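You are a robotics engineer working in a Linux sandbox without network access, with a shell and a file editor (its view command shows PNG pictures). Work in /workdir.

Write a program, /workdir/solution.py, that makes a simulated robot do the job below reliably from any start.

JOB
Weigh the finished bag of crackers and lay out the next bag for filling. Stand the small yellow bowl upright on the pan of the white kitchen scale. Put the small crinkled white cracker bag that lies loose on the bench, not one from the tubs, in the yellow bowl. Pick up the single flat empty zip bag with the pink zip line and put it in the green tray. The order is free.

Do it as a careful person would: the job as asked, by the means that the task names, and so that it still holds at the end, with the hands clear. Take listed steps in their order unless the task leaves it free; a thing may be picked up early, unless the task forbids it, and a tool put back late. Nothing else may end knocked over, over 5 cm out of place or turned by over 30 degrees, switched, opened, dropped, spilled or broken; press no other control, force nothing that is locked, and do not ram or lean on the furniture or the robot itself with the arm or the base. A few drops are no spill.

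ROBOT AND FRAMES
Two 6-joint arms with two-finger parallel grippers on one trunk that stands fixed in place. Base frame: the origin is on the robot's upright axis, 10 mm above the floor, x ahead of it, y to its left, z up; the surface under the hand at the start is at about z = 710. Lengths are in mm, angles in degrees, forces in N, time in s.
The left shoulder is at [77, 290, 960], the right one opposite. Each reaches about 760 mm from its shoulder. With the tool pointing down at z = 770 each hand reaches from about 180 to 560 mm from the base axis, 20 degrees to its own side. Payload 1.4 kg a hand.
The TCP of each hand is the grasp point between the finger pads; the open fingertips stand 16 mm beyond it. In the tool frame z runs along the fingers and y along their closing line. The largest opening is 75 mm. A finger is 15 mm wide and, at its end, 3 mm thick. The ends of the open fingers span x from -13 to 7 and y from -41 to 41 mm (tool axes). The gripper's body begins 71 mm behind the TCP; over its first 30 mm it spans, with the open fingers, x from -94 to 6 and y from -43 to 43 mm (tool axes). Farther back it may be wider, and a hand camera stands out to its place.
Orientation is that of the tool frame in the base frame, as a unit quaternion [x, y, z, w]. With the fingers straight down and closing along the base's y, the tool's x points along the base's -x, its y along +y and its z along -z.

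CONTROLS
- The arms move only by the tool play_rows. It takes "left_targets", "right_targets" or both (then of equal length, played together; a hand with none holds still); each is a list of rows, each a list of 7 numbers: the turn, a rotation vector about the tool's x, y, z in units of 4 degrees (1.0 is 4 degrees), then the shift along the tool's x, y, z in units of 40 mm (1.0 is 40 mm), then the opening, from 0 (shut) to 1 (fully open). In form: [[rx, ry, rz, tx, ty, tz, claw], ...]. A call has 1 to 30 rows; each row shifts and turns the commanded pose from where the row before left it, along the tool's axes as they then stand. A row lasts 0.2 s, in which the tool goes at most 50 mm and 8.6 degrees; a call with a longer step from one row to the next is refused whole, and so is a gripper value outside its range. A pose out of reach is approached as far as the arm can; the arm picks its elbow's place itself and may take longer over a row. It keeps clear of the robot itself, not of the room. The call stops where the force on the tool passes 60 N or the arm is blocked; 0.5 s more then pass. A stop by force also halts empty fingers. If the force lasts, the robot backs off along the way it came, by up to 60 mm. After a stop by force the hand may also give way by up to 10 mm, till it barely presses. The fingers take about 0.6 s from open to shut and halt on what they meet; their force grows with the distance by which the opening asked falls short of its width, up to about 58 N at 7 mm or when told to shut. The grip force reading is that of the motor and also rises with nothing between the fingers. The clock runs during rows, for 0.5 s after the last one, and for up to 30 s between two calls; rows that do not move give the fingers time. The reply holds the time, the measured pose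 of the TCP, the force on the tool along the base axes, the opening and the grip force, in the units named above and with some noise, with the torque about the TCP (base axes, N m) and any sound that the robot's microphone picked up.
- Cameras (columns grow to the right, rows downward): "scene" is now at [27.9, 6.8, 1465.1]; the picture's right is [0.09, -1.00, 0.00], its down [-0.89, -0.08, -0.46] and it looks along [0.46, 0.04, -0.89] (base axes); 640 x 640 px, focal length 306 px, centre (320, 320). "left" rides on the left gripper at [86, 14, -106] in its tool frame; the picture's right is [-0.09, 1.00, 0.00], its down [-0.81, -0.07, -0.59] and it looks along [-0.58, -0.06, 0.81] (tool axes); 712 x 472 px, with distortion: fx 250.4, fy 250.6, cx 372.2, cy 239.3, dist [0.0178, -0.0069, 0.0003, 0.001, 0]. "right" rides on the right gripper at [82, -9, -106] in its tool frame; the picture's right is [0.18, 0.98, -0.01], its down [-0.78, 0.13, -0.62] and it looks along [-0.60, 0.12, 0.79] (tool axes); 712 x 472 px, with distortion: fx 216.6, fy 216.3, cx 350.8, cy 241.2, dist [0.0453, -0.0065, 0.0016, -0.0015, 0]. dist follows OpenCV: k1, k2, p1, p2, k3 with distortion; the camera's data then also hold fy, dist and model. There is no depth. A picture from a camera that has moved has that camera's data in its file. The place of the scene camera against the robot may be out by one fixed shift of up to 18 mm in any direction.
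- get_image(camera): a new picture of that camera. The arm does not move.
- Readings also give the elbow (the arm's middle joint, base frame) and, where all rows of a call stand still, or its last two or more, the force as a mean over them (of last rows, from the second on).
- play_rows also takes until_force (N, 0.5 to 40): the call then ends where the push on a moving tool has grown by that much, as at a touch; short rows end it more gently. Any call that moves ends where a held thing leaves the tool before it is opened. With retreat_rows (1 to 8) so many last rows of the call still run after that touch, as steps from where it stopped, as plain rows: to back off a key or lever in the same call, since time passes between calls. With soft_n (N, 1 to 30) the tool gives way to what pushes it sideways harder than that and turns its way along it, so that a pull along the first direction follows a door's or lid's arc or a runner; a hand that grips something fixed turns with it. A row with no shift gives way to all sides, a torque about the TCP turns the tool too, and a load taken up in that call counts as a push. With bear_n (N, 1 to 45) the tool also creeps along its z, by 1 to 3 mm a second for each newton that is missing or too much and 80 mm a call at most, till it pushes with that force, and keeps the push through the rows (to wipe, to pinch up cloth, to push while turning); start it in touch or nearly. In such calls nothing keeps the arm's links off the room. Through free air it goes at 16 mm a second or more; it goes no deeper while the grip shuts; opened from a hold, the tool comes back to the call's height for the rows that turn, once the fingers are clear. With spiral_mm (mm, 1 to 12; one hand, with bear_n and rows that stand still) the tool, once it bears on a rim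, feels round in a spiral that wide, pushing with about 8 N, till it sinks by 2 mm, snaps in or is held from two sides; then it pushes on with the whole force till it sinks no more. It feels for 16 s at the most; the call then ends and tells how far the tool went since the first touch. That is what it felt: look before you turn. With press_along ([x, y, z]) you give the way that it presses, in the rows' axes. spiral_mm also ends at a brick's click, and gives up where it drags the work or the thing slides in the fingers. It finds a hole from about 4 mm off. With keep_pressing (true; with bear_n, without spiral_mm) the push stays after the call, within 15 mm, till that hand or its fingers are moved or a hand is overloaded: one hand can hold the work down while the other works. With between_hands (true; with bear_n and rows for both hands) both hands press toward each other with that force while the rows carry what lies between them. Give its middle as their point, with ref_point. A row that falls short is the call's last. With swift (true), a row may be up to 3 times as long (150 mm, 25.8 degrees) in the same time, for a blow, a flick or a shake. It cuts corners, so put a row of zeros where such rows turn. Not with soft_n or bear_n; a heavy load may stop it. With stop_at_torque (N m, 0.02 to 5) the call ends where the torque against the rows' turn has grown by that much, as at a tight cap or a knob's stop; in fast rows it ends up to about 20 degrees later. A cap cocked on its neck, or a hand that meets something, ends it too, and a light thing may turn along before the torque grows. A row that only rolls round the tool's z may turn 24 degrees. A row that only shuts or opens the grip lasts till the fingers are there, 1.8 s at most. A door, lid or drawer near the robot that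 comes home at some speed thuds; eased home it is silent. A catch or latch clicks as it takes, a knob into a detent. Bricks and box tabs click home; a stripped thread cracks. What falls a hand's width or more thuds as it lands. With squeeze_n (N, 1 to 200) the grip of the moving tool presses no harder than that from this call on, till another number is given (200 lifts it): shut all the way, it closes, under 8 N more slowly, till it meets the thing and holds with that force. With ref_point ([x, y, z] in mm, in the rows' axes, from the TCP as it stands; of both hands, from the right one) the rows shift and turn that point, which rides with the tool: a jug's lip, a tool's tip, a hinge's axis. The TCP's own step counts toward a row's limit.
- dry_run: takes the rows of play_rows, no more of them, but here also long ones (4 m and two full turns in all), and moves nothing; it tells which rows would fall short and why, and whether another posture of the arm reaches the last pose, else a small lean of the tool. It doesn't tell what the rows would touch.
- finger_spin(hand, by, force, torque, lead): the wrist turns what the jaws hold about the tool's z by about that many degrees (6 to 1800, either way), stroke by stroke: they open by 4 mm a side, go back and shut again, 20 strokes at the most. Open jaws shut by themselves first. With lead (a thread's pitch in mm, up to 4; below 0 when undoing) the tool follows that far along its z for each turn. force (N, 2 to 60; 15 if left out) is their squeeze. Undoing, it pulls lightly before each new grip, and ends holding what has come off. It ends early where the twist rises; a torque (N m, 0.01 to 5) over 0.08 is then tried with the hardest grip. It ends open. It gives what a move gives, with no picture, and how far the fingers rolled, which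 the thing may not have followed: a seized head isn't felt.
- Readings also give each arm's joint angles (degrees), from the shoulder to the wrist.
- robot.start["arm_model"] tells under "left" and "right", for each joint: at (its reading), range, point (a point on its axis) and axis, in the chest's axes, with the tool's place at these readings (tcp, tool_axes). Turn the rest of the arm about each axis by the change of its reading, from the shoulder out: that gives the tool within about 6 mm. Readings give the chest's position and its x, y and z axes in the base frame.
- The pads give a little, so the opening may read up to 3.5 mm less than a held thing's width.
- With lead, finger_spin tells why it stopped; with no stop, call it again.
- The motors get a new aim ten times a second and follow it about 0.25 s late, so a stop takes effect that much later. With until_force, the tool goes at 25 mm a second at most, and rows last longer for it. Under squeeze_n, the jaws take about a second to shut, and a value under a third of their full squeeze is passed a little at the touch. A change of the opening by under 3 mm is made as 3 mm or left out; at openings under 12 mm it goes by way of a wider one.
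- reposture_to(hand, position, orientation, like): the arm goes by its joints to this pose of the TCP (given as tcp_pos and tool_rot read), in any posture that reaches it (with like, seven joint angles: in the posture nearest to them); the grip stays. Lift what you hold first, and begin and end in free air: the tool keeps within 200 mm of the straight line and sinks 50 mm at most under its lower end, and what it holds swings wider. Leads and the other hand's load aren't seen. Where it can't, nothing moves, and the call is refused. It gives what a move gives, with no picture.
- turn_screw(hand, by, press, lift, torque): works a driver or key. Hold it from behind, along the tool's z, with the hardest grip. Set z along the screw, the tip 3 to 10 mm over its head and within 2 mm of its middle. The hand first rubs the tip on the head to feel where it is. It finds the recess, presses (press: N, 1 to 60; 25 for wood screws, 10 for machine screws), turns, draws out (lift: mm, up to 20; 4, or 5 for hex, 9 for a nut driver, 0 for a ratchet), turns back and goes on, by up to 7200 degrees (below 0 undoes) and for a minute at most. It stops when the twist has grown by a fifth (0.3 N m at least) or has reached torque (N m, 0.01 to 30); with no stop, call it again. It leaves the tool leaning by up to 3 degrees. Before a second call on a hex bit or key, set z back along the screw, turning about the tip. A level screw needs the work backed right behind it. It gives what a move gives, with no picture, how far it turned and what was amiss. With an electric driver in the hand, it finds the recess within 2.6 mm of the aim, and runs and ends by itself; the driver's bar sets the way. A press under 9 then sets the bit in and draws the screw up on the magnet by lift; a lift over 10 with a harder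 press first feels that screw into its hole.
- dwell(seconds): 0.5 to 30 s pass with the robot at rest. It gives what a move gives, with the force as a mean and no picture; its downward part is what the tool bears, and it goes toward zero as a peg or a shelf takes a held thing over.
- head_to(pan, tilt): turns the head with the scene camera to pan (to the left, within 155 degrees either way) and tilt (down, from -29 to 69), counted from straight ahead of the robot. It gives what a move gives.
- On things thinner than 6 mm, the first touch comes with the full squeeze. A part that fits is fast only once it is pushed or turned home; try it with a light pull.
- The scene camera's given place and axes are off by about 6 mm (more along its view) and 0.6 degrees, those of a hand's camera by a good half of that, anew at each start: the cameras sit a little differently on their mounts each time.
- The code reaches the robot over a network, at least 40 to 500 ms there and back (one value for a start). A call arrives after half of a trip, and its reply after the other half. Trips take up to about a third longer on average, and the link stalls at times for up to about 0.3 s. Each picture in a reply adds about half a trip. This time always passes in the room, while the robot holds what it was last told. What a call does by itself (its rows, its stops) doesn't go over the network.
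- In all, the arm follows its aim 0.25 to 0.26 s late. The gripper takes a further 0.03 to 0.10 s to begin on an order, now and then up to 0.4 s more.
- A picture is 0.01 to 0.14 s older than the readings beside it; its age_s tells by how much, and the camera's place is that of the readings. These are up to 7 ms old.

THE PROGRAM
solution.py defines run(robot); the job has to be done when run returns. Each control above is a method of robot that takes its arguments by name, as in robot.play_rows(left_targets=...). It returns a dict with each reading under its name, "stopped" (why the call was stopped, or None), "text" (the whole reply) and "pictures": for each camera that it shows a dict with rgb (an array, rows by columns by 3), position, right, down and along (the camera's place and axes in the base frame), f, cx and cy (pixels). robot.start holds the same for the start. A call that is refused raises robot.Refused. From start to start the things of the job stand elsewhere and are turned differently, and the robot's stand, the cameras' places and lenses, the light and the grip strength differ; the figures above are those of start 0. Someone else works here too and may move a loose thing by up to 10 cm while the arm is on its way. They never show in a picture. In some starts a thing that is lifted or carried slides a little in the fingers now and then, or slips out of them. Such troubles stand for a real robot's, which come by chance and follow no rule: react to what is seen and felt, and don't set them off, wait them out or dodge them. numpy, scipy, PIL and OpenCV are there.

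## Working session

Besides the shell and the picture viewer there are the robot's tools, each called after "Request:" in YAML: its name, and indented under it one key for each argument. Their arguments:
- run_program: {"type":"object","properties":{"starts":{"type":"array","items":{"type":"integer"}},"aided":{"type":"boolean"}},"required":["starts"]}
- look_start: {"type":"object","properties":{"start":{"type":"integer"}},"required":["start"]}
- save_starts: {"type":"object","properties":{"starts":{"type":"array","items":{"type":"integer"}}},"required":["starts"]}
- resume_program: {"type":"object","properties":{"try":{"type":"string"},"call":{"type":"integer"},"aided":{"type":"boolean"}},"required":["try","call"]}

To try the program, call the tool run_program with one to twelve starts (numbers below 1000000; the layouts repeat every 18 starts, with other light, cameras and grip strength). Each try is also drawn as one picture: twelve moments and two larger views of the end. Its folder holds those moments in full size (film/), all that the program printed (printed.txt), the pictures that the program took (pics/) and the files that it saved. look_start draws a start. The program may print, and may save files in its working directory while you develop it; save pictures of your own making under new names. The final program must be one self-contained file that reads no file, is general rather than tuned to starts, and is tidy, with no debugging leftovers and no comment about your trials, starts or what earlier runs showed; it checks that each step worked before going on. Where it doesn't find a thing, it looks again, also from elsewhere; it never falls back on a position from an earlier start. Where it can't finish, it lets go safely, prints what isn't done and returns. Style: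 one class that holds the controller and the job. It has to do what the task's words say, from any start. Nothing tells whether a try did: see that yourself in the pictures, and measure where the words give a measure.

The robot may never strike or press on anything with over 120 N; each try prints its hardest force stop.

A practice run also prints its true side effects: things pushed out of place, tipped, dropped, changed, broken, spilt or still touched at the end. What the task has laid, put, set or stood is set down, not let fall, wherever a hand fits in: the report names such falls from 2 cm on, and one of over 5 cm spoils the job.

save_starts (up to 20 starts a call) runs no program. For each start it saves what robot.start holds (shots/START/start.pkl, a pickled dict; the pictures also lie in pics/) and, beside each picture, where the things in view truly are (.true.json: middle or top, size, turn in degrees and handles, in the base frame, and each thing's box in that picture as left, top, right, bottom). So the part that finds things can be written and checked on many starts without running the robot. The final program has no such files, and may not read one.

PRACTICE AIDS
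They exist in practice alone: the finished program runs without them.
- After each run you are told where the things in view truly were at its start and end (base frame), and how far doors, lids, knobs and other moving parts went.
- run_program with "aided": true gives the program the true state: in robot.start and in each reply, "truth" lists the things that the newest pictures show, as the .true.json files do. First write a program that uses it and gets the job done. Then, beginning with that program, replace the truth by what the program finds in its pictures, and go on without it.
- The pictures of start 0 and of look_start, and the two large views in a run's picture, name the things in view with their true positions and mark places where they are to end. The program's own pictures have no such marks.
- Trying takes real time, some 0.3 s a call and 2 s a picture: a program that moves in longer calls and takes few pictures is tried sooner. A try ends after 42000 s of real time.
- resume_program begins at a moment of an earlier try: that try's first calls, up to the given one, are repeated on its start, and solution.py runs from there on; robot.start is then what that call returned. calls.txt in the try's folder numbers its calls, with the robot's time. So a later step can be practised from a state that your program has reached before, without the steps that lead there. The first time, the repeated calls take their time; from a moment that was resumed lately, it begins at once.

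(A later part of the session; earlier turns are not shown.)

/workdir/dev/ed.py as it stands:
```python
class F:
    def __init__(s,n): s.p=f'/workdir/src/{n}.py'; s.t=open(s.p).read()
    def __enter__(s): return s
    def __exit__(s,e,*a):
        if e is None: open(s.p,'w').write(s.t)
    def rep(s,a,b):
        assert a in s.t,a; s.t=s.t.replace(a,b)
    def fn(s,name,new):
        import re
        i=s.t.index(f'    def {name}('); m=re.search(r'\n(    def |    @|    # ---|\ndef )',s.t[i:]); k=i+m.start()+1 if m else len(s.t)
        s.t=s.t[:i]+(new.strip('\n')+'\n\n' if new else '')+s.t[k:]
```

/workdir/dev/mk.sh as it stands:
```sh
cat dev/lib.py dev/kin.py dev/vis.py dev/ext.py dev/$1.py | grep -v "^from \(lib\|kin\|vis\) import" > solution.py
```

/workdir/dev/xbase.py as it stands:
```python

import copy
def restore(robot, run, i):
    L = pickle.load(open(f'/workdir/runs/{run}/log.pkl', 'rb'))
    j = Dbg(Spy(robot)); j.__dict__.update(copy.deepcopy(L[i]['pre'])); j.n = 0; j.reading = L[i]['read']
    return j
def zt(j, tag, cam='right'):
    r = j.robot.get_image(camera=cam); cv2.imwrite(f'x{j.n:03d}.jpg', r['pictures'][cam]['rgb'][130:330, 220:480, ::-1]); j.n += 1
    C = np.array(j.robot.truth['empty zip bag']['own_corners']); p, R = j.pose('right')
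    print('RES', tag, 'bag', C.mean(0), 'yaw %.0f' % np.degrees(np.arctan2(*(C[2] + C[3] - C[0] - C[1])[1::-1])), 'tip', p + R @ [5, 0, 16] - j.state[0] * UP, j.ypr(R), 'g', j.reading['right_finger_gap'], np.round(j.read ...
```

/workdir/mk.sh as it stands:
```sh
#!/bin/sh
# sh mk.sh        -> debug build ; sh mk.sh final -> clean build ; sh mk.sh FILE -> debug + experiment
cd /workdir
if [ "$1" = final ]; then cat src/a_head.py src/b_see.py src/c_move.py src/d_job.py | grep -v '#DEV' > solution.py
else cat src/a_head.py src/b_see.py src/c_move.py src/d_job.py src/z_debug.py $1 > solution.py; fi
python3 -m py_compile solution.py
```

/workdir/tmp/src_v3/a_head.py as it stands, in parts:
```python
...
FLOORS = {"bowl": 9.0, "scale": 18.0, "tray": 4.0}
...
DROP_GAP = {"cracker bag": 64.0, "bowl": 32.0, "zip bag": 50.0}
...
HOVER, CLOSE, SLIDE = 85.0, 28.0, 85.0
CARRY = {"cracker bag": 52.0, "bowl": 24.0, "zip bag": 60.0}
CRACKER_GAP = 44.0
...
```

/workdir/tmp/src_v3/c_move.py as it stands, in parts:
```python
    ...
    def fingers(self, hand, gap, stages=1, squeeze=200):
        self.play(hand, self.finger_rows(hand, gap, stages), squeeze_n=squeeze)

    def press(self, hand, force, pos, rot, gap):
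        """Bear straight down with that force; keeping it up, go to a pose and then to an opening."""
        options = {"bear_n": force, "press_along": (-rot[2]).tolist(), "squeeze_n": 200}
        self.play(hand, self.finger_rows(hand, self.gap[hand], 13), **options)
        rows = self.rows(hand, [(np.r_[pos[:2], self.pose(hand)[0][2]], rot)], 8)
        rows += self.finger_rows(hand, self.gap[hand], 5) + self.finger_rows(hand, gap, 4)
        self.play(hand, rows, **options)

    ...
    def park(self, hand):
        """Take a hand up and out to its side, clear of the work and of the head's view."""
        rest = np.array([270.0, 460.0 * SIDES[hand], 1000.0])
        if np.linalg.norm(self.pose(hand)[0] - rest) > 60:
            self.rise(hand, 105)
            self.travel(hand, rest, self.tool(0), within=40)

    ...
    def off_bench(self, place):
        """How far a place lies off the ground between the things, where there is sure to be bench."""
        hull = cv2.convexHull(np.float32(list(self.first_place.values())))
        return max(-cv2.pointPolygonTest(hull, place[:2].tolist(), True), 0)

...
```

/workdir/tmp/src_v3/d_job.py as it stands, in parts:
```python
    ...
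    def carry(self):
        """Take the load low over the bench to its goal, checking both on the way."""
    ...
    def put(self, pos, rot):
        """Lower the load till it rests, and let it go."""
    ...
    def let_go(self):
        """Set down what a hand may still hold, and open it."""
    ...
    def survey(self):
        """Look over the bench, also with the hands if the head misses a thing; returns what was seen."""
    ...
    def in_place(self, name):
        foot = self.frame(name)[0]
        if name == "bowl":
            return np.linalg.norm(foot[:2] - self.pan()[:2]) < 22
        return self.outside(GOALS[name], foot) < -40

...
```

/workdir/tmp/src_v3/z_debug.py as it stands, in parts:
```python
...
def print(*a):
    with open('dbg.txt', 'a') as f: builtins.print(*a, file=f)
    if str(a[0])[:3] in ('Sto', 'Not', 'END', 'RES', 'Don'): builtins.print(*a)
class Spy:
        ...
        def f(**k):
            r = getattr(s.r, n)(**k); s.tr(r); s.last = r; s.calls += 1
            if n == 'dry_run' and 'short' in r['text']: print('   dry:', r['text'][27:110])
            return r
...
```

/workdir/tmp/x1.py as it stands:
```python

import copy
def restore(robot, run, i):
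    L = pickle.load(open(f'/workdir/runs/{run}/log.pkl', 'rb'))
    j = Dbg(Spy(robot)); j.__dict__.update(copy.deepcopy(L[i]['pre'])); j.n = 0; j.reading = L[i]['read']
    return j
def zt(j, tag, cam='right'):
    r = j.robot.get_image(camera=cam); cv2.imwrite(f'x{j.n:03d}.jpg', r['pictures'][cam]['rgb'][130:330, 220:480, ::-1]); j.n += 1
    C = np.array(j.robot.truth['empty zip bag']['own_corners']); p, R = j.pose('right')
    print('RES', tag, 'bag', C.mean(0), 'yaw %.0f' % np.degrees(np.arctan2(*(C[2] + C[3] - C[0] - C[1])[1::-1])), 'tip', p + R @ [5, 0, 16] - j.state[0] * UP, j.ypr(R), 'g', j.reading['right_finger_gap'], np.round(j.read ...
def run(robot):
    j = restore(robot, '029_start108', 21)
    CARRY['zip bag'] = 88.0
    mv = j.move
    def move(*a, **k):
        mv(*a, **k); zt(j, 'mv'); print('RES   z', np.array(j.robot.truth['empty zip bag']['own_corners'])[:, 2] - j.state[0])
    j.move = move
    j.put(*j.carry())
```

Request:
resume_program:
  try: "029_start108"
  call: 93
  aided: true

```text
start 108: the program ran to its end; ended at 159 s after 27 calls; force stops 0; side effects: none; picture: runs/030_start108/film.png
truly, at the start (base frame, mm): small yellow bowl middle [313.0, 155.0, 734.0], turned 42.0 degrees; kitchen scale pan top [439.0, 282.0, 728.0], turned 49.0 degrees; fresh cracker bag middle [383.0, -12.0, 720.0], turned -104.0 degrees; weighing bowl top [313.0, 155.0, 714.0], turned 42.0 degrees; empty zip bag middle [473.0, -99.0, 711.0], its own corners [[437.0, -142.0, 711.0], [499.0, -150.0, 711.0], [509.0, -58.0, 711.0], [448.0, -51.0, 711.0]], 100% lying open; green tray top [599.0, -285.0, 714.0], turned 136.0 degrees; mixed cracker bag middle [560.0, 160.0, 876.0], turned -121.0 degrees; mixed cracker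 bag middle [550.0, 84.0, 863.0], turned -85.0 degrees; mixed cracker bag middle [585.0, 101.0, 908.0], turned 110.0 degrees; mixed cracker bag middle [606.0, 125.0, 898.0], turned -135.0 degrees; mixed cracker bag middle [559.0, 142.0, 811.0], turned -128.0 degrees; mixed cracker bag middle [588.0, 31.0, 890.0], turned 16.0 degrees; mixed cracker bag middle [557.0, 71.0, 813.0], turned -68.0 degrees; mixed cracker bag middle [606.0, 166.0, 850.0], turned -123.0 degrees; mixed cracker bag middle [620.0, 194.0, 899.0], turned -154.0 degrees; kitchen scale middle [452.0, 270.0, 719.0], turned 49.0 degrees
truly, at the end (base frame, mm): small yellow bowl middle [441.0, 278.0, 752.0], turned 87.0 degrees; kitchen scale pan top [439.0, 282.0, 728.0], turned 49.0 degrees; fresh cracker bag middle [442.0, 279.0, 745.0]; weighing bowl top [441.0, 278.0, 732.0], turned 87.0 degrees; empty zip bag middle [554.0, -241.0, 716.0], its own corners [[522.0, -280.0, 714.0], [584.0, -284.0, 714.0], [582.0, -202.0, 715.0], [523.0, -206.0, 716.0]], 92% lying open; green tray top [599.0, -285.0, 714.0], turned 136.0 degrees; green tray middle [599.0, -285.0, 733.0], turned 136.0 degrees; banded zip bag bundle middle [694.0, -104.0, 742.0], turned -21.0 degrees; hanging edge of the table cloth middle [446.0, -247.0, 653.0], its own corners [[289.0, -95.0, 491.0], [612.0, -410.0, 665.0], [613.0, -410.0, 690.0], [280.0, -83.0, 690.0]], 37% lying open; small zip bag pack middle [739.0, -76.0, 721.0], turned -39.0 degrees; mixed cracker bag middle [636.0, 11.0, 760.0], turned -4.0 degrees; mixed cracker bag middle [598.0, 12.0, 851.0], turned 154.0 degrees; white cracker bag middle [834.0, -149.0, 776.0], turned -95.0 degrees; mixed cracker bag middle [668.0, 19.0, 805.0], turned -163.0 degrees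; mixed cracker bag middle [666.0, 0.0, 894.0], turned 16.0 degrees; mixed cracker bag middle [576.0, 41.0, 759.0], turned -47.0 degrees
truly, parts that move: kitchen scale tare button slides from 0 (shut) to 2 (open) mm: -0 at the start, -0 to -0 on the way, -0 at the end
RES mv bag [480.2 -90.8 777.5] yaw 77 tip [474.5 -87.9  90.8] [-6. 22. -1.] g 1.6 [-4. -1. -2.] open 0.51 812.0
RES   z [55.7 62.7 74.7 75.7]
RES mv bag [ 522.8 -169.8  787.8] yaw 81 tip [ 515.6 -165.   100.7] [-3. 21. -0.] g 1.6 [-4. -0.  2.] open 0.51 823.0
RES   z [65.7 72.7 84.7 86.7]
RES mv bag [ 563.8 -254.5  780.5] yaw 83 tip [ 555.3 -245.4   94.5] [-0. 20.  0.] g 1.6 [-4. -1. -0.] open 0.51 815.0
RES   z [59.9 64.9 76.9 79.9]
RES mv bag [ 563.2 -253.8  738.2] yaw 84 tip [ 555.8 -246.    52.2] [ 0. 20. -0.] g 1.6 [ 5.  1. -0.] open 0.51 773.0
RES   z [18.1 22.1 35.1 38.1]
RES mv bag [ 563.5 -257.8  714.2] yaw 86 tip [ 554.7 -246.    11.3] [ 0. 20. -0.] g 1.6 [0. 1. 2.] open 0.76 734.0
RES   z [4.1 4.1 4.1 5.1]
RES mv bag [ 552.8 -243.   714.8] yaw 90 tip [ 568.5 -247.2   49.2] [ 0. 23. -0.] g 50.3 [ 5.  0. -3.] open 0.92 728.0
RES   z [4.1 4.1 5.1 6.1]
```

```bash
cd /workdir && cat dev/xbase.py > tmp/x1.py && cat >> tmp/x1.py <<'E'
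def run(robot):
    j = restore(robot, '029_start108', 21)
    CARRY['zip bag'] = 88.0
    j.carry()
    j.fingers('right', 10); j.fingers('right', 10)
    j.let_go(); j.park('right'); j.survey(); print('RES', j.in_place('zip bag'))
E
sh mk.sh tmp/x1.py
```

```text
(no output)
```

Request:
resume_program:
  try: "029_start108"
  call: 93
  aided: true

```text
start 108: the program ran to its end; ended at 162 s after 26 calls; force stops 0; side effects: none; picture: runs/031_start108/film.png
truly, at the start (base frame, mm): small yellow bowl middle [313.0, 155.0, 734.0], turned 42.0 degrees; kitchen scale pan top [439.0, 282.0, 728.0], turned 49.0 degrees; fresh cracker bag middle [383.0, -12.0, 720.0], turned -104.0 degrees; weighing bowl top [313.0, 155.0, 714.0], turned 42.0 degrees; empty zip bag middle [473.0, -99.0, 711.0], its own corners [[437.0, -142.0, 711.0], [499.0, -150.0, 711.0], [509.0, -58.0, 711.0], [448.0, -51.0, 711.0]], 100% lying open; green tray top [599.0, -285.0, 714.0], turned 136.0 degrees; mixed cracker bag middle [560.0, 160.0, 876.0], turned -121.0 degrees; mixed cracker bag middle [550.0, 84.0, 863.0], turned -85.0 degrees; mixed cracker bag middle [585.0, 101.0, 908.0], turned 110.0 degrees; mixed cracker bag middle [606.0, 125.0, 898.0], turned -135.0 degrees; mixed cracker bag middle [559.0, 142.0, 811.0], turned -128.0 degrees; mixed cracker bag middle [588.0, 31.0, 890.0], turned 16.0 degrees; mixed cracker bag middle [557.0, 71.0, 813.0], turned -68.0 degrees; mixed cracker bag middle [606.0, 166.0, 850.0], turned -123.0 degrees; mixed cracker bag middle [620.0, 194.0, 899.0], turned -154.0 degrees; kitchen scale middle [452.0, 270.0, 719.0], turned 49.0 degrees
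truly, at the end (base frame, mm): small yellow bowl middle [441.0, 278.0, 752.0], turned 87.0 degrees; kitchen scale pan top [439.0, 282.0, 728.0], turned 49.0 degrees; fresh cracker bag middle [442.0, 279.0, 745.0]; weighing bowl top [441.0, 278.0, 732.0], turned 87.0 degrees; empty zip bag middle [560.0, -256.0, 717.0], its own corners [[524.0, -291.0, 714.0], [585.0, -301.0, 714.0], [593.0, -220.0, 715.0], [534.0, -218.0, 716.0]], 90% lying open; green tray top [599.0, -285.0, 714.0], turned 136.0 degrees; kitchen scale middle [452.0, 270.0, 719.0], turned 49.0 degrees; mixed cracker bag middle [560.0, 160.0, 876.0], turned -121.0 degrees; kitchen scale tare button middle [553.0, 255.0, 729.0], slid to -0.0 (shut 0.0, open 2.0); mixed cracker bag middle [620.0, 194.0, 899.0], turned -154.0 degrees
truly, parts that move: kitchen scale tare button slides from 0 (shut) to 2 (open) mm: -0 at the start, -0 to -0 on the way, -0 at the end
RES True
```

```bash
cd /workdir && sed -i 's/"bowl": 24.0, "zip bag": 60.0}/"bowl": 24.0, "zip bag": 84.0}/' src/a_head.py && grep -n '^CARRY' src/a_head.py && cat dev/xbase.py > tmp/x1.py && cat >> tmp/x1.py <<'E'
def run(robot):
    j = restore(robot, '029_start108', 21)
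    j.press = lambda *a: None
    j.put(*j.carry()); zt(j, 'end')
E
sh mk.sh tmp/x1.py
```

```text
52:CARRY = {"cracker bag": 52.0, "bowl": 24.0, "zip bag": 84.0}
```

Request:
resume_program:
  try: "029_start108"
  call: 93
  aided: true

```text
start 108: the program ran to its end; ended at 151 s after 20 calls; force stops 0; side effects: none; picture: runs/032_start108/film.png
truly, at the start (base frame, mm): small yellow bowl middle [313.0, 155.0, 734.0], turned 42.0 degrees; kitchen scale pan top [439.0, 282.0, 728.0], turned 49.0 degrees; fresh cracker bag middle [383.0, -12.0, 720.0], turned -104.0 degrees; weighing bowl top [313.0, 155.0, 714.0], turned 42.0 degrees; empty zip bag middle [473.0, -99.0, 711.0], its own corners [[437.0, -142.0, 711.0], [499.0, -150.0, 711.0], [509.0, -58.0, 711.0], [448.0, -51.0, 711.0]], 100% lying open; green tray top [599.0, -285.0, 714.0], turned 136.0 degrees; mixed cracker bag middle [560.0, 160.0, 876.0], turned -121.0 degrees; mixed cracker bag middle [550.0, 84.0, 863.0], turned -85.0 degrees; mixed cracker bag middle [585.0, 101.0, 908.0], turned 110.0 degrees; mixed cracker bag middle [606.0, 125.0, 898.0], turned -135.0 degrees; mixed cracker bag middle [559.0, 142.0, 811.0], turned -128.0 degrees; mixed cracker bag middle [588.0, 31.0, 890.0], turned 16.0 degrees; mixed cracker bag middle [557.0, 71.0, 813.0], turned -68.0 degrees; mixed cracker bag middle [606.0, 166.0, 850.0], turned -123.0 degrees; mixed cracker bag middle [620.0, 194.0, 899.0], turned -154.0 degrees; kitchen scale middle [452.0, 270.0, 719.0], turned 49.0 degrees
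truly, at the end (base frame, mm): small yellow bowl middle [441.0, 278.0, 752.0], turned 87.0 degrees; kitchen scale pan top [439.0, 282.0, 728.0], turned 49.0 degrees; fresh cracker bag middle [442.0, 279.0, 745.0]; weighing bowl top [441.0, 278.0, 732.0], turned 87.0 degrees; empty zip bag middle [565.0, -256.0, 716.0], its own corners [[531.0, -293.0, 714.0], [592.0, -301.0, 714.0], [596.0, -219.0, 715.0], [537.0, -220.0, 716.0]], 91% lying open; green tray top [599.0, -285.0, 714.0], turned 136.0 degrees; green tray middle [599.0, -285.0, 733.0], turned 136.0 degrees; banded zip bag bundle middle [694.0, -104.0, 742.0], turned -21.0 degrees; hanging edge of the table cloth middle [446.0, -247.0, 653.0], its own corners [[289.0, -95.0, 491.0], [612.0, -410.0, 665.0], [613.0, -410.0, 690.0], [280.0, -83.0, 690.0]], 37% lying open; small zip bag pack middle [739.0, -76.0, 721.0], turned -39.0 degrees; mixed cracker bag middle [598.0, 12.0, 851.0], turned 154.0 degrees; mixed cracker bag middle [636.0, 11.0, 760.0], turned -4.0 degrees; mixed cracker bag middle [668.0, 19.0, 805.0], turned -163.0 degrees; mixed cracker bag middle [666.0, 0.0, 894.0], turned 16.0 degrees; mixed cracker bag middle [576.0, 41.0, 759.0], turned -47.0 degrees; white cracker bag middle [834.0, -149.0, 776.0], turned -95.0 degrees
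RES end bag [ 564.  -258.2  714.8] yaw 86 tip [ 555.1 -245.3   54.2] [ 0. 20. -0.] g 49.5 [11.  2. -3.] open 0.91 728.0
```

```bash
cd /workdir && python3 - <<'E'
import sys; sys.path.insert(0,'dev')
from ed import F
with F('d_job') as f:
    f.rep('''        if name == "zip bag" and self.off_bench(pos) < 35:
            self.press(hand, 5, pos, rot, DROP_GAP[name])  # the opening fingers smooth the fold out again
''','')
with F('c_move') as f:
    f.rep('[FLOORS["tray"] + 5]','[FLOORS["tray"] + 7]')
E
sh mk.sh
```

```text
(no output)
```

Request:
run_program:
  starts: [120,121,122,123,124,125,2016,2017,2018,2019,2020,2021]

```text
start 120: the program ran to its end; ended at 199 s after 136 calls; force stops 0; side effects: none; picture: runs/033_start120/film.png
truly, at the start (base frame, mm): small yellow bowl middle [314.0, 118.0, 749.0], turned 149.0 degrees; kitchen scale pan top [450.0, 267.0, 743.0], turned 58.0 degrees; fresh cracker bag middle [380.0, -84.0, 735.0], turned -77.0 degrees; weighing bowl top [314.0, 118.0, 729.0], turned 149.0 degrees; empty zip bag middle [491.0, -121.0, 725.0], its own corners [[456.0, -166.0, 725.0], [517.0, -171.0, 725.0], [526.0, -80.0, 725.0], [464.0, -74.0, 725.0]], 100% lying open; green tray top [599.0, -245.0, 729.0], turned 127.0 degrees; mixed cracker bag middle [570.0, 139.0, 890.0], turned -119.0 degrees; mixed cracker bag middle [562.0, 63.0, 878.0], turned -83.0 degrees; mixed cracker bag middle [596.0, 82.0, 922.0], turned 112.0 degrees; kitchen scale middle [465.0, 258.0, 734.0], turned 58.0 degrees; mixed cracker bag middle [617.0, 106.0, 913.0], turned -133.0 degrees; mixed cracker bag middle [569.0, 122.0, 825.0], turned -126.0 degrees; mixed cracker bag middle [602.0, 11.0, 905.0], turned 18.0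 degrees; mixed cracker bag middle [615.0, 146.0, 865.0], turned -121.0 degrees; mixed cracker bag middle [629.0, 176.0, 913.0], turned -153.0 degrees; mixed cracker bag middle [570.0, 50.0, 827.0], turned -66.0 degrees
truly, at the end (base frame, mm): small yellow bowl middle [453.0, 269.0, 767.0], turned 148.0 degrees; kitchen scale pan top [450.0, 267.0, 743.0], turned 58.0 degrees; fresh cracker bag middle [455.0, 269.0, 761.0]; weighing bowl top [453.0, 269.0, 747.0], turned 148.0 degrees; empty zip bag middle [569.0, -199.0, 731.0], its own corners [[536.0, -232.0, 730.0], [596.0, -243.0, 733.0], [598.0, -160.0, 729.0], [538.0, -164.0, 729.0]], 88% lying open; green tray top [600.0, -242.0, 729.0], turned 126.0 degrees; kitchen scale middle [465.0, 258.0, 734.0], turned 58.0 degrees; kitchen scale tare button middle [567.0, 259.0, 744.0], slid to -0.0 (shut 0.0, open 2.0); hanging edge of the table cloth middle [469.0, -270.0, 667.0], its own corners [[307.0, -123.0, 505.0], [639.0, -429.0, 679.0], [640.0, -429.0, 705.0], [298.0, -112.0, 705.0]], 37% lying open; mixed cracker bag middle [570.0, 139.0, 890.0], turned -119.0 degrees
truly, parts that move: kitchen scale tare button slides from 0 (shut) to 2 (open) mm: -0 at the start, -0 to -0 on the way, -0 at the end
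END time 198.7 calls 136

start 121: the program ran to its end; ended at 214 s after 136 calls; force stops 0; side effects: none; picture: runs/033_start121/film.png
truly, at the start (base frame, mm): small yellow bowl middle [256.0, 91.0, 753.0], turned 147.0 degrees; kitchen scale pan top [443.0, 313.0, 747.0], turned 42.0 degrees; fresh cracker bag middle [333.0, -51.0, 739.0], turned -179.0 degrees; weighing bowl top [256.0, 91.0, 733.0], turned 147.0 degrees; empty zip bag middle [463.0, -92.0, 730.0], its own corners [[427.0, -136.0, 730.0], [488.0, -143.0, 730.0], [499.0, -52.0, 729.0], [438.0, -44.0, 729.0]], 100% lying open; green tray top [596.0, -278.0, 733.0], turned -43.0 degrees; mixed cracker bag middle [551.0, 166.0, 895.0], turned -121.0 degrees; mixed cracker bag middle [541.0, 90.0, 882.0], turned -85.0 degrees; mixed cracker bag middle [576.0, 107.0, 926.0], turned 110.0 degrees; mixed cracker bag middle [550.0, 148.0, 830.0], turned -128.0 degrees; mixed cracker bag middle [597.0, 131.0, 917.0], turned -135.0 degrees; mixed cracker bag middle [597.0, 171.0, 869.0], turned -123.0 degrees; kitchen scale middle [455.0, 300.0, 738.0], turned 42.0 degrees; mixed cracker bag middle [612.0, 200.0, 917.0], turned -155.0 degrees; mixed cracker bag middle [548.0, 77.0, 831.0], turned -69.0 degrees; mixed cracker bag middle [601.0, 201.0, 860.0], turned -168.0 degrees
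truly, at the end (base frame, mm): small yellow bowl middle [457.0, 304.0, 771.0], turned -130.0 degrees; kitchen scale pan top [443.0, 313.0, 747.0], turned 42.0 degrees; fresh cracker bag middle [457.0, 302.0, 764.0]; weighing bowl top [457.0, 304.0, 751.0], turned -130.0 degrees; empty zip bag middle [583.0, -278.0, 735.0], its own corners [[553.0, -320.0, 733.0], [615.0, -321.0, 733.0], [609.0, -237.0, 733.0], [550.0, -246.0, 734.0]], 94% lying open; green tray top [596.0, -278.0, 733.0], turned -43.0 degrees; kitchen scale middle [455.0, 300.0, 738.0], turned 42.0 degrees; kitchen scale tare button middle [553.0, 272.0, 748.0], slid to -0.0 (shut 0.0, open 2.0); mixed cracker bag middle [551.0, 166.0, 895.0], turned -121.0 degrees; hanging edge of the table cloth middle [435.0, -240.0, 671.0], its own corners [[279.0, -87.0, 509.0], [600.0, -405.0, 683.0], [600.0, -404.0, 709.0], [270.0, -75.0, 709.0]], 37% lying open; green tray middle [596.0, -278.0, 751.0], turned -43.0 degrees
truly, parts that move: kitchen scale tare button slides from 0 (shut) to 2 (open) mm: -0 at the start, -0 to -0 on the way, -0 at the end
END time 213.9 calls 136

start 122: the program ran to its end; ended at 186 s after 114 calls; force stops 0; side effects: none; picture: runs/033_start122/film.png
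truly, at the start (base frame, mm): small yellow bowl middle [285.0, 122.0, 749.0], turned 92.0 degrees; kitchen scale pan top [476.0, 223.0, 743.0], turned 42.0 degrees; fresh cracker bag middle [412.0, -30.0, 735.0], turned -79.0 degrees; weighing bowl top [285.0, 122.0, 729.0], turned 92.0 degrees; empty zip bag middle [449.0, -155.0, 726.0], its own corners [[411.0, -197.0, 726.0], [472.0, -207.0, 726.0], [487.0, -116.0, 725.0], [426.0, -106.0, 725.0]], 100% lying open; green tray top [618.0, -393.0, 729.0], turned -33.0 degrees; mixed cracker bag middle [549.0, 99.0, 891.0], turned -124.0 degrees; mixed cracker bag middle [535.0, 24.0, 878.0], turned -87.0 degrees; mixed cracker bag middle [547.0, 81.0, 826.0], turned -131.0 degrees; mixed cracker bag middle [571.0, 39.0, 923.0], turned 107.0 degrees; kitchen scale middle [488.0, 209.0, 734.0], turned 42.0 degrees; mixed cracker bag middle [594.0, 62.0, 913.0], turned -138.0 degrees; mixed cracker bag middle [570.0, -32.0, 905.0], turned 13.0 degrees; mixed cracker bag middle [595.0, 102.0, 865.0], turned -126.0 degrees; mixed cracker bag middle [611.0, 130.0, 913.0], turned -157.0 degrees; mixed cracker bag middle [579.0, -51.0, 865.0], turned 151.0 degrees
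truly, at the end (base frame, mm): small yellow bowl middle [475.0, 220.0, 767.0], turned 94.0 degrees; kitchen scale pan top [476.0, 223.0, 743.0], turned 42.0 degrees; fresh cracker bag middle [477.0, 213.0, 761.0]; weighing bowl top [475.0, 220.0, 747.0], turned 94.0 degrees; empty zip bag middle [619.0, -399.0, 734.0], its own corners [[578.0, -426.0, 733.0], [635.0, -444.0, 729.0], [658.0, -378.0, 729.0], [609.0, -357.0, 747.0]], 80% lying open; green tray top [618.0, -393.0, 729.0], turned -33.0 degrees; hanging edge of the table cloth middle [415.0, -301.0, 667.0], its own corners [[266.0, -142.0, 506.0], [572.0, -473.0, 679.0], [572.0, -473.0, 705.0], [257.0, -130.0, 705.0]], 37% lying open; kitchen scale middle [488.0, 209.0, 734.0], turned 42.0 degrees; green tray middle [618.0, -393.0, 747.0], turned -33.0 degrees
truly, parts that move: kitchen scale tare button slides from 0 (shut) to 2 (open) mm: -0 at the start, -0 to -0 on the way, -0 at the end
END time 185.6 calls 114

start 123: the program ran to its end; ended at 255 s after 148 calls; force stops 0; side effects: none; picture: runs/033_start123/film.png
truly, at the start (base frame, mm): small yellow bowl middle [260.0, 149.0, 744.0], turned -38.0 degrees; kitchen scale pan top [482.0, 215.0, 738.0], turned 42.0 degrees; fresh cracker bag middle [329.0, -102.0, 730.0], turned 176.0 degrees; weighing bowl top [260.0, 149.0, 724.0], turned -38.0 degrees; empty zip bag middle [445.0, -149.0, 721.0], its own corners [[403.0, -187.0, 721.0], [463.0, -203.0, 721.0], [486.0, -114.0, 721.0], [426.0, -98.0, 721.0]], 100% lying open; green tray top [549.0, -341.0, 724.0], turned -51.0 degrees; mixed cracker bag middle [575.0, -35.0, 900.0], turned 9.0 degrees; mixed cracker bag middle [543.0, 22.0, 873.0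], turned -91.0 degrees; mixed cracker bag middle [582.0, -55.0, 861.0], turned 147.0 degrees; mixed cracker bag middle [580.0, 35.0, 918.0], turned 103.0 degrees; mixed cracker bag middle [620.0, 4.0, 907.0], turned -47.0 degrees; mixed cracker bag middle [564.0, -24.0, 769.0], turned -53.0 degrees; mixed cracker bag middle [561.0, 96.0, 886.0], turned -127.0 degrees; mixed cracker bag middle [609.0, -15.0, 835.0], turned 31.0 degrees; hanging edge of the table cloth middle [403.0, -295.0, 663.0], its own corners [[264.0, -126.0, 501.0], [549.0, -476.0, 675.0], [549.0, -476.0, 701.0], [256.0, -113.0, 701.0]], 37% lying open; mixed cracker bag middle [604.0, 57.0, 909.0], turned -141.0 degrees
truly, at the end (base frame, mm): small yellow bowl middle [484.0, 216.0, 762.0], turned 29.0 degrees; kitchen scale pan top [482.0, 215.0, 738.0], turned 42.0 degrees; fresh cracker bag middle [479.0, 214.0, 756.0]; weighing bowl top [484.0, 216.0, 742.0], turned 29.0 degrees; empty zip bag middle [551.0, -328.0, 727.0], its own corners [[507.0, -344.0, 734.0], [553.0, -378.0, 732.0], [597.0, -310.0, 725.0], [542.0, -281.0, 726.0]], 90% lying open; green tray top [549.0, -341.0, 724.0], turned -51.0 degrees; green tray middle [549.0, -341.0, 743.0], turned -51.0 degrees; hanging edge of the table cloth middle [403.0, -295.0, 663.0], its own corners [[264.0, -126.0, 501.0], [549.0, -476.0, 675.0], [549.0, -476.0, 701.0], [256.0, -113.0, 701.0]], 37% lying open; kitchen scale middle [494.0, 201.0, 729.0], turned 42.0 degrees
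truly, parts that move: kitchen scale tare button slides from 0 (shut) to 2 (open) mm: -0 at the start, -0 to -0 on the way, -0 at the end
END time 254.6 calls 148

start 124: the program ran to its end; ended at 176 s after 114 calls; force stops 0; side effects: none; picture: runs/033_start124/film.png
truly, at the start (base frame, mm): small yellow bowl middle [297.0, 101.0, 744.0], turned 142.0 degrees; kitchen scale pan top [529.0, 254.0, 738.0], turned 41.0 degrees; fresh cracker bag middle [401.0, -77.0, 730.0], turned 131.0 degrees; weighing bowl top [297.0, 101.0, 724.0], turned 142.0 degrees; empty zip bag middle [520.0, -157.0, 721.0], its own corners [[482.0, -199.0, 721.0], [543.0, -209.0, 721.0], [558.0, -118.0, 721.0], [496.0, -108.0, 721.0]], 100% lying open; green tray top [670.0, -363.0, 724.0], turned -35.0 degrees; mixed cracker bag middle [618.0, 97.0, 886.0], turned -124.0 degrees; mixed cracker bag middle [605.0, 22.0, 873.0], turned -87.0 degrees; mixed cracker bag middle [641.0, 37.0, 918.0], turned 107.0 degrees; mixed cracker bag middle [617.0, 80.0, 821.0], turned -130.0 degrees; kitchen scale middle [541.0, 241.0, 729.0], turned 41.0 degrees; mixed cracker bag middle [663.0, 60.0, 908.0], turned -138.0 degrees; mixed cracker bag middle [612.0, 8.0, 823.0], turned -71.0 degrees; mixed cracker bag middle [640.0, -33.0, 900.0], turned 13.0 degrees; mixed cracker bag middle [665.0, 101.0, 860.0], turned -126.0 degrees; mixed cracker bag middle [681.0, 129.0, 908.0], turned -157.0 degrees
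truly, at the end (base frame, mm): small yellow bowl middle [533.0, 254.0, 762.0], turned 179.0 degrees; kitchen scale pan top [529.0, 254.0, 738.0], turned 41.0 degrees; fresh cracker bag middle [533.0, 252.0, 757.0]; weighing bowl top [533.0, 254.0, 742.0], turned 179.0 degrees; empty zip bag middle [585.0, -305.0, 728.0], its own corners [[548.0, -335.0, 728.0], [606.0, -349.0, 728.0], [617.0, -272.0, 724.0], [558.0, -270.0, 735.0]], 81% lying open; green tray top [670.0, -363.0, 724.0], turned -35.0 degrees; kitchen scale middle [541.0, 241.0, 729.0], turned 41.0 degrees; hanging edge of the table cloth middle [486.0, -303.0, 663.0], its own corners [[336.0, -144.0, 501.0], [643.0, -475.0, 674.0], [644.0, -475.0, 700.0], [328.0, -132.0, 700.0]], 37% lying open
truly, parts that move: kitchen scale tare button slides from 0 (shut) to 2 (open) mm: -0 at the start, -0 to -0 on the way, -0 at the end
END time 175.8 calls 114

start 125: the program ran to its end; ended at 217 s after 133 calls; force stops 0; side effects: none; picture: runs/033_start125/film.png
truly, at the start (base frame, mm): small yellow bowl middle [281.0, 170.0, 735.0], turned -48.0 degrees; kitchen scale pan top [495.0, 281.0, 729.0], turned 62.0 degrees; fresh cracker bag middle [394.0, -33.0, 721.0], turned 42.0 degrees; weighing bowl top [281.0, 170.0, 715.0], turned -48.0 degrees; empty zip bag middle [507.0, -81.0, 712.0], its own corners [[472.0, -126.0, 712.0], [533.0, -131.0, 711.0], [541.0, -40.0, 711.0], [479.0, -35.0, 711.0]], 100% lying open; green tray top [628.0, -255.0, 715.0], turned -44.0 degrees; mixed cracker bag middle [620.0, 50.0, 891.0], turned 17.0 degrees; hanging edge of the table cloth middle [484.0, -230.0, 653.0], its own corners [[324.0, -82.0, 491.0], [653.0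, -391.0, 665.0], [653.0, -390.0, 691.0], [314.0, -70.0, 691.0]], 37% lying open; mixed cracker bag middle [580.0, 103.0, 864.0], turned -83.0 degrees; mixed cracker bag middle [630.0, 32.0, 851.0], turned 155.0 degrees; mixed cracker bag middle [615.0, 120.0, 908.0], turned 111.0 degrees; mixed cracker bag middle [589.0, 178.0, 877.0], turned -120.0 degrees; mixed cracker bag middle [607.0, 60.0, 760.0], turned -46.0 degrees; mixed cracker bag middle [659.0, 95.0, 898.0], turned -40.0 degrees; mixed cracker bag middle [651.0, 74.0, 825.0], turned 39.0 degrees; mixed cracker bag middle [699.0, 21.0, 895.0], turned 17.0 degrees
truly, at the end (base frame, mm): small yellow bowl middle [496.0, 282.0, 753.0], turned 12.0 degrees; kitchen scale pan top [495.0, 281.0, 729.0], turned 62.0 degrees; fresh cracker bag middle [494.0, 281.0, 747.0]; weighing bowl top [496.0, 282.0, 733.0], turned 12.0 degrees; empty zip bag middle [591.0, -210.0, 717.0], its own corners [[559.0, -248.0, 721.0], [619.0, -252.0, 718.0], [623.0, -171.0, 715.0], [561.0, -170.0, 716.0]], 94% lying open; green tray top [628.0, -255.0, 715.0], turned -44.0 degrees; kitchen scale middle [510.0, 272.0, 720.0], turned 62.0 degrees; mixed cracker bag middle [589.0, 178.0, 877.0], turned -120.0 degrees
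truly, parts that move: kitchen scale tare button slides from 0 (shut) to 2 (open) mm: -0 at the start, -0 to -0 on the way, -0 at the end
END time 216.5 calls 133

start 2016: the program ran to its end; ended at 170 s after 119 calls; force stops 0; side effects: none; picture: runs/033_start2016/film.png
truly, at the start (base frame, mm): small yellow bowl middle [313.0, 155.0, 734.0], turned 42.0 degrees; kitchen scale pan top [439.0, 282.0, 728.0], turned 49.0 degrees; fresh cracker bag middle [383.0, -12.0, 720.0], turned -104.0 degrees; weighing bowl top [313.0, 155.0, 714.0], turned 42.0 degrees; empty zip bag middle [473.0, -99.0, 711.0], its own corners [[437.0, -142.0, 711.0], [499.0, -149.0, 711.0], [509.0, -58.0, 711.0], [448.0, -51.0, 711.0]], 100% lying open; green tray top [599.0, -285.0, 714.0], turned 136.0 degrees; mixed cracker bag middle [560.0, 160.0, 876.0], turned -121.0 degrees; mixed cracker bag middle [550.0, 84.0, 863.0], turned -85.0 degrees; mixed cracker bag middle [585.0, 101.0, 908.0], turned 110.0 degrees; mixed cracker bag middle [606.0, 125.0, 898.0], turned -135.0 degrees; mixed cracker bag middle [588.0, 31.0, 890.0], turned 16.0 degrees; mixed cracker bag middle [559.0, 142.0, 811.0], turned -128.0 degrees; mixed cracker bag middle [606.0, 166.0, 850.0], turned -123.0 degrees; mixed cracker bag middle [620.0, 195.0, 899.0], turned -154.0 degrees; kitchen scale middle [452.0, 270.0, 719.0], turned 49.0 degrees; mixed cracker bag middle [615.0, 92.0, 859.0], turned -156.0 degrees
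truly, at the end (base frame, mm): small yellow bowl middle [438.0, 278.0, 752.0], turned 80.0 degrees; kitchen scale pan top [439.0, 282.0, 728.0], turned 49.0 degrees; fresh cracker bag middle [436.0, 277.0, 746.0]; weighing bowl top [438.0, 278.0, 732.0], turned 80.0 degrees; empty zip bag middle [568.0, -251.0, 717.0], its own corners [[532.0, -287.0, 717.0], [593.0, -297.0, 716.0], [599.0, -213.0, 715.0], [538.0, -215.0, 714.0]], 93% lying open; green tray top [599.0, -285.0, 714.0], turned 136.0 degrees; kitchen scale middle [452.0, 270.0, 719.0], turned 49.0 degrees; mixed cracker bag middle [560.0, 160.0, 876.0], turned -121.0 degrees; kitchen scale tare button middle [553.0, 256.0, 729.0], slid to -0.0 (shut 0.0, open 2.0); mixed cracker bag middle [620.0, 195.0, 899.0], turned -154.0 degrees
truly, parts that move: kitchen scale tare button slides from 0 (shut) to 2 (open) mm: -0 at the start, -0 to -0 on the way, -0 at the end
END time 170.2 calls 119

start 2017: the program ran to its end; ended at 172 s after 118 calls; force stops 0; side effects: none; picture: runs/033_start2017/film.png
truly, at the start (base frame, mm): small yellow bowl middle [333.0, 133.0, 745.0], turned -81.0 degrees; kitchen scale pan top [484.0, 245.0, 739.0], turned 38.0 degrees; fresh cracker bag middle [426.0, -34.0, 731.0], turned 12.0 degrees; weighing bowl top [333.0, 133.0, 725.0], turned -81.0 degrees; empty zip bag middle [471.0, -140.0, 722.0], its own corners [[431.0, -180.0, 722.0], [491.0, -193.0, 722.0], [510.0, -103.0, 722.0], [450.0, -90.0, 722.0]], 100% lying open; green tray top [583.0, -327.0, 725.0], turned -49.0 degrees; mixed cracker bag middle [595.0, -21.0, 902.0], turned 12.0 degrees; mixed cracker bag middle [561.0, 35.0, 874.0], turned -89.0 degrees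; mixed cracker bag middle [604.0, -40.0, 862.0], turned 149.0 degrees; mixed cracker bag middle [597.0, 50.0, 919.0], turned 106.0 degrees; mixed cracker bag middle [576.0, 110.0, 887.0], turned -125.0 degrees; mixed cracker bag middle [638.0, 20.0, 908.0], turned -45.0 degrees; mixed cracker bag middle [584.0, -10.0, 770.0], turned -51.0 degrees; hanging edge of the table cloth middle [435.0, -288.0, 664.0], its own corners [[289.0, -125.0, 502.0], [588.0, -463.0, 676.0], [589.0, -462.0, 702.0], [280.0, -113.0, 702.0]], 37% lying open; mixed cracker bag middle [574.0, 92.0, 822.0], turned -132.0 degrees; mixed cracker bag middle [620.0, 72.0, 910.0], turned -139.0 degrees
truly, at the end (base frame, mm): small yellow bowl middle [486.0, 248.0, 763.0], turned -34.0 degrees; kitchen scale pan top [484.0, 245.0, 739.0], turned 38.0 degrees; fresh cracker bag middle [488.0, 250.0, 757.0]; weighing bowl top [486.0, 248.0, 743.0], turned -34.0 degrees; empty zip bag middle [579.0, -328.0, 729.0], its own corners [[534.0, -349.0, 730.0], [585.0, -380.0, 733.0], [621.0, -300.0, 726.0], [562.0, -286.0, 726.0]], 92% lying open; green tray top [583.0, -327.0, 725.0], turned -49.0 degrees; kitchen scale middle [495.0, 231.0, 730.0], turned 38.0 degrees; hanging edge of the table cloth middle [435.0, -288.0, 664.0], its own corners [[289.0, -125.0, 502.0], [588.0, -463.0, 676.0], [589.0, -462.0, 702.0], [280.0, -113.0, 702.0]], 37% lying open; green tray middle [583.0, -327.0, 744.0], turned -49.0 degrees
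truly, parts that move: kitchen scale tare button slides from 0 (shut) to 2 (open) mm: -0 at the start, -0 to -0 on the way, -0 at the end
END time 171.8 calls 118

start 2018: the program ran to its end; ended at 201 s after 122 calls; force stops 0; side effects: none; picture: runs/033_start2018/film.png
truly, at the start (base frame, mm): small yellow bowl middle [310.0, 29.0, 744.0], turned 163.0 degrees; kitchen scale pan top [525.0, 189.0, 738.0], turned 38.0 degrees; fresh cracker bag middle [472.0, -84.0, 730.0], turned -138.0 degrees; weighing bowl top [310.0, 29.0, 724.0], turned 163.0 degrees; empty zip bag middle [506.0, -187.0, 720.0], its own corners [[466.0, -228.0, 721.0], [527.0, -239.0, 720.0], [544.0, -149.0, 720.0], [484.0, -137.0, 720.0]], 100% lying open; green tray top [621.0, -372.0, 724.0], turned -48.0 degrees; mixed cracker bag middle [628.0, -65.0, 900.0], turned 13.0 degrees; mixed cracker bag middle [607.0, 65.0, 885.0], turned -124.0 degrees; mixed cracker bag middle [593.0, -10.0, 873.0], turned -88.0 degrees; mixed cracker bag middle [637.0, -84.0, 860.0], turned 150.0 degrees; kitchen scale middle [536.0, 175.0, 729.0], turned 38.0 degrees; mixed cracker bag middle [605.0, 47.0, 820.0], turned -131.0 degrees; mixed cracker bag middle [600.0, -24.0, 822.0], turned -71.0 degrees; hanging edge of the table cloth middle [472.0, -335.0, 662.0], its own corners [[323.0, -175.0, 500.0], [628.0, -507.0, 674.0], [629.0, -507.0, 700.0], [315.0, -163.0, 700.0]], 37% lying open; mixed cracker bag middle [629.0, 5.0, 917.0], turned 107.0 degrees; mixed cracker bag middle [652.0, 28.0, 908.0], turned -138.0 degrees
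truly, at the end (base frame, mm): small yellow bowl middle [526.0, 190.0, 762.0], turned -168.0 degrees; kitchen scale pan top [525.0, 189.0, 738.0], turned 38.0 degrees; fresh cracker bag middle [523.0, 192.0, 755.0]; weighing bowl top [526.0, 190.0, 742.0], turned -168.0 degrees; empty zip bag middle [620.0, -368.0, 726.0], its own corners [[579.0, -399.0, 724.0], [633.0, -416.0, 725.0], [658.0, -337.0, 725.0], [599.0, -328.0, 728.0]], 90% lying open; green tray top [621.0, -372.0, 724.0], turned -48.0 degrees; hanging edge of the table cloth middle [472.0, -335.0, 662.0], its own corners [[323.0, -175.0, 500.0], [628.0, -507.0, 674.0], [629.0, -507.0, 700.0], [315.0, -163.0, 700.0]], 37% lying open
truly, parts that move: kitchen scale tare button slides from 0 (shut) to 2 (open) mm: -0 at the start, -0 to -0 on the way, -0 at the end
END time 200.1 calls 122

start 2019: the program ran to its end; ended at 314 s after 247 calls; force stops 0; side effects: none; picture: runs/033_start2019/film.png
truly, at the start (base frame, mm): small yellow bowl middle [220.0, 85.0, 752.0], turned -30.0 degrees; kitchen scale pan top [496.0, 254.0, 746.0], turned 47.0 degrees; fresh cracker bag middle [424.0, -23.0, 738.0], turned 15.0 degrees; weighing bowl top [220.0, 85.0, 732.0], turned -30.0 degrees; empty zip bag middle [488.0, -121.0, 729.0], its own corners [[451.0, -164.0, 729.0], [512.0, -172.0, 728.0], [525.0, -81.0, 729.0], [464.0, -73.0, 729.0]], 100% lying open; mixed cracker bag middle [567.0, 60.0, 881.0], turned -85.0 degrees; mixed cracker bag middle [579.0, 136.0, 894.0], turned -122.0 degrees; mixed cracker bag middle [603.0, 77.0, 926.0], turned 109.0 degrees; mixed cracker bag middle [605.0, 6.0, 908.0], turned 15.0 degrees; mixed cracker bag middle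 [577.0, 118.0, 829.0], turned -129.0 degrees; hanging edge of the table cloth middle [459.0, -269.0, 671.0], its own corners [[304.0, -115.0, 509.0], [622.0, -435.0, 683.0], [623.0, -435.0, 708.0], [296.0, -103.0, 708.0]], 37% lying open; mixed cracker bag middle [614.0, -12.0, 869.0], turned 153.0 degrees; kitchen scale middle [510.0, 241.0, 737.0], turned 47.0 degrees; mixed cracker bag middle [646.0, 50.0, 915.0], turned -42.0 degrees; mixed cracker bag middle [640.0, 169.0, 917.0], turned -155.0 degrees; mixed cracker bag middle [585.0, 78.0, 762.0], turned 15.0 degrees
truly, at the end (base frame, mm): small yellow bowl middle [222.0, 80.0, 752.0], turned -33.0 degrees; kitchen scale pan top [496.0, 254.0, 746.0], turned 47.0 degrees; fresh cracker bag middle [221.0, 84.0, 746.0]; weighing bowl top [222.0, 80.0, 732.0], turned -33.0 degrees; empty zip bag middle [576.0, -250.0, 735.0], its own corners [[537.0, -274.0, 734.0], [591.0, -295.0, 733.0], [617.0, -222.0, 733.0], [557.0, -204.0, 733.0]], 87% lying open; green tray top [609.0, -290.0, 732.0], turned 130.0 degrees; kitchen scale middle [510.0, 241.0, 737.0], turned 47.0 degrees; hanging edge of the table cloth middle [459.0, -269.0, 671.0], its own corners [[304.0, -115.0, 509.0], [622.0, -435.0, 683.0], [623.0, -435.0, 708.0], [296.0, -103.0, 708.0]], 37% lying open; mixed cracker bag middle [579.0, 136.0, 894.0], turned -122.0 degrees
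Stopped a step: the cracker bag is not where it was
Stopped a step: there is no clear way to the bowl
Stopped a step: the bowl is not where it was
Stopped a step: the bowl is not where it was
Stopped a step: the bowl is not where it was
Stopped a step: the bowl is not where it was
Stopped a step: the bowl is not where it was
Stopped a step: the bowl is not where it was
Stopped a step: the bowl is not where it was
Stopped a step: the bowl is not where it was
Not done: the bowl is not seen at the scale.
END time 313.9 calls 247

start 2020: the program ran to its end; ended at 252 s after 148 calls; force stops 0; side effects: none; picture: runs/033_start2020/film.png
truly, at the start (base frame, mm): small yellow bowl middle [320.0, 150.0, 751.0], turned 133.0 degrees; kitchen scale pan top [542.0, 313.0, 745.0], turned 33.0 degrees; fresh cracker bag middle [439.0, 14.0, 737.0], turned -25.0 degrees; weighing bowl top [320.0, 150.0, 731.0], turned 133.0 degrees; empty zip bag middle [560.0, -63.0, 728.0], its own corners [[527.0, -109.0, 728.0], [588.0, -112.0, 727.0], [593.0, -20.0, 727.0], [531.0, -17.0, 727.0]], 100% lying open; green tray top [700.0, -220.0, 731.0], turned 146.0 degrees; mixed cracker bag middle [628.0, 200.0, 892.0], turned -117.0 degrees; kitchen scale middle [552.0, 298.0, 736.0], turned 33.0 degrees; mixed cracker bag middle [623.0, 124.0, 880.0], turned -80.0 degrees; mixed cracker bag middle [628.0, 183.0, 828.0], turned -124.0 degrees; mixed cracker bag middle [657.0, 144.0, 924.0], turned 114.0 degrees; mixed cracker bag middle [677.0, 169.0, 915.0], turned -131.0 degrees; mixed cracker bag middle [686.0, 239.0, 915.0], turned -150.0 degrees; mixed cracker bag middle [675.0, 239.0, 858.0], turned -163.0 degrees; mixed cracker bag middle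 [632.0, 111.0, 830.0], turned -64.0 degrees; mixed cracker bag middle [687.0, 168.0, 896.0], turned 112.0 degrees
truly, at the end (base frame, mm): small yellow bowl middle [542.0, 311.0, 769.0], turned -156.0 degrees; kitchen scale pan top [542.0, 313.0, 745.0], turned 33.0 degrees; fresh cracker bag middle [545.0, 308.0, 763.0]; weighing bowl top [542.0, 311.0, 749.0], turned -156.0 degrees; empty zip bag middle [622.0, -163.0, 734.0], its own corners [[589.0, -198.0, 731.0], [647.0, -201.0, 734.0], [660.0, -134.0, 731.0], [600.0, -119.0, 735.0]], 85% lying open; green tray top [700.0, -219.0, 731.0], turned 145.0 degrees; kitchen scale middle [552.0, 298.0, 736.0], turned 33.0 degrees
truly, parts that move: kitchen scale tare button slides from 0 (shut) to 2 (open) mm: -0 at the start, -0 to -0 on the way, -0 at the end
END time 251.5 calls 148

start 2021: the program ran to its end; ended at 226 s after 134 calls; force stops 0; side effects: none; picture: runs/033_start2021/film.png
truly, at the start (base frame, mm): small yellow bowl middle [348.0, 199.0, 751.0], turned -146.0 degrees; kitchen scale pan top [537.0, 271.0, 745.0], turned 45.0 degrees; fresh cracker bag middle [406.0, -12.0, 737.0], turned -91.0 degrees; weighing bowl top [348.0, 199.0, 731.0], turned -146.0 degrees; empty zip bag middle [508.0, -96.0, 728.0], its own corners [[468.0, -135.0, 728.0], [528.0, -149.0, 728.0], [548.0, -59.0, 728.0], [488.0, -46.0, 728.0]], 100% lying open; green tray top [619.0, -284.0, 731.0], turned -49.0 degrees; mixed cracker bag middle [600.0, 79.0, 880.0], turned -89.0 degrees; mixed cracker bag middle [617.0, 153.0, 893.0], turned -125.0 degrees; mixed cracker bag middle [614.0, 136.0, 828.0], turned -132.0 degrees; mixed cracker bag middle [637.0, 93.0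, 925.0], turned 105.0 degrees; mixed cracker bag middle [634.0, 22.0, 908.0], turned 11.0 degrees; kitchen scale middle [550.0, 258.0, 736.0], turned 45.0 degrees; mixed cracker bag middle [660.0, 115.0, 916.0], turned -139.0 degrees; mixed cracker bag middle [666.0, 81.0, 876.0], turned -161.0 degrees; mixed cracker bag middle [642.0, 3.0, 868.0], turned 149.0 degrees; mixed cracker bag middle [619.0, 95.0, 761.0], turned 11.0 degrees
truly, at the end (base frame, mm): small yellow bowl middle [539.0, 272.0, 769.0], turned -120.0 degrees; kitchen scale pan top [537.0, 271.0, 745.0], turned 45.0 degrees; fresh cracker bag middle [538.0, 271.0, 763.0]; weighing bowl top [539.0, 272.0, 749.0], turned -120.0 degrees; empty zip bag middle [586.0, -245.0, 736.0], its own corners [[552.0, -280.0, 744.0], [611.0, -286.0, 732.0], [624.0, -218.0, 734.0], [565.0, -202.0, 736.0]], 86% lying open; green tray top [619.0, -284.0, 731.0], turned -49.0 degrees; kitchen scale middle [550.0, 258.0, 736.0], turned 45.0 degrees
truly, parts that move: kitchen scale tare button slides from 0 (shut) to 2 (open) mm: -0 at the start, -0 to -0 on the way, -0 at the end
END time 225.4 calls 134
```

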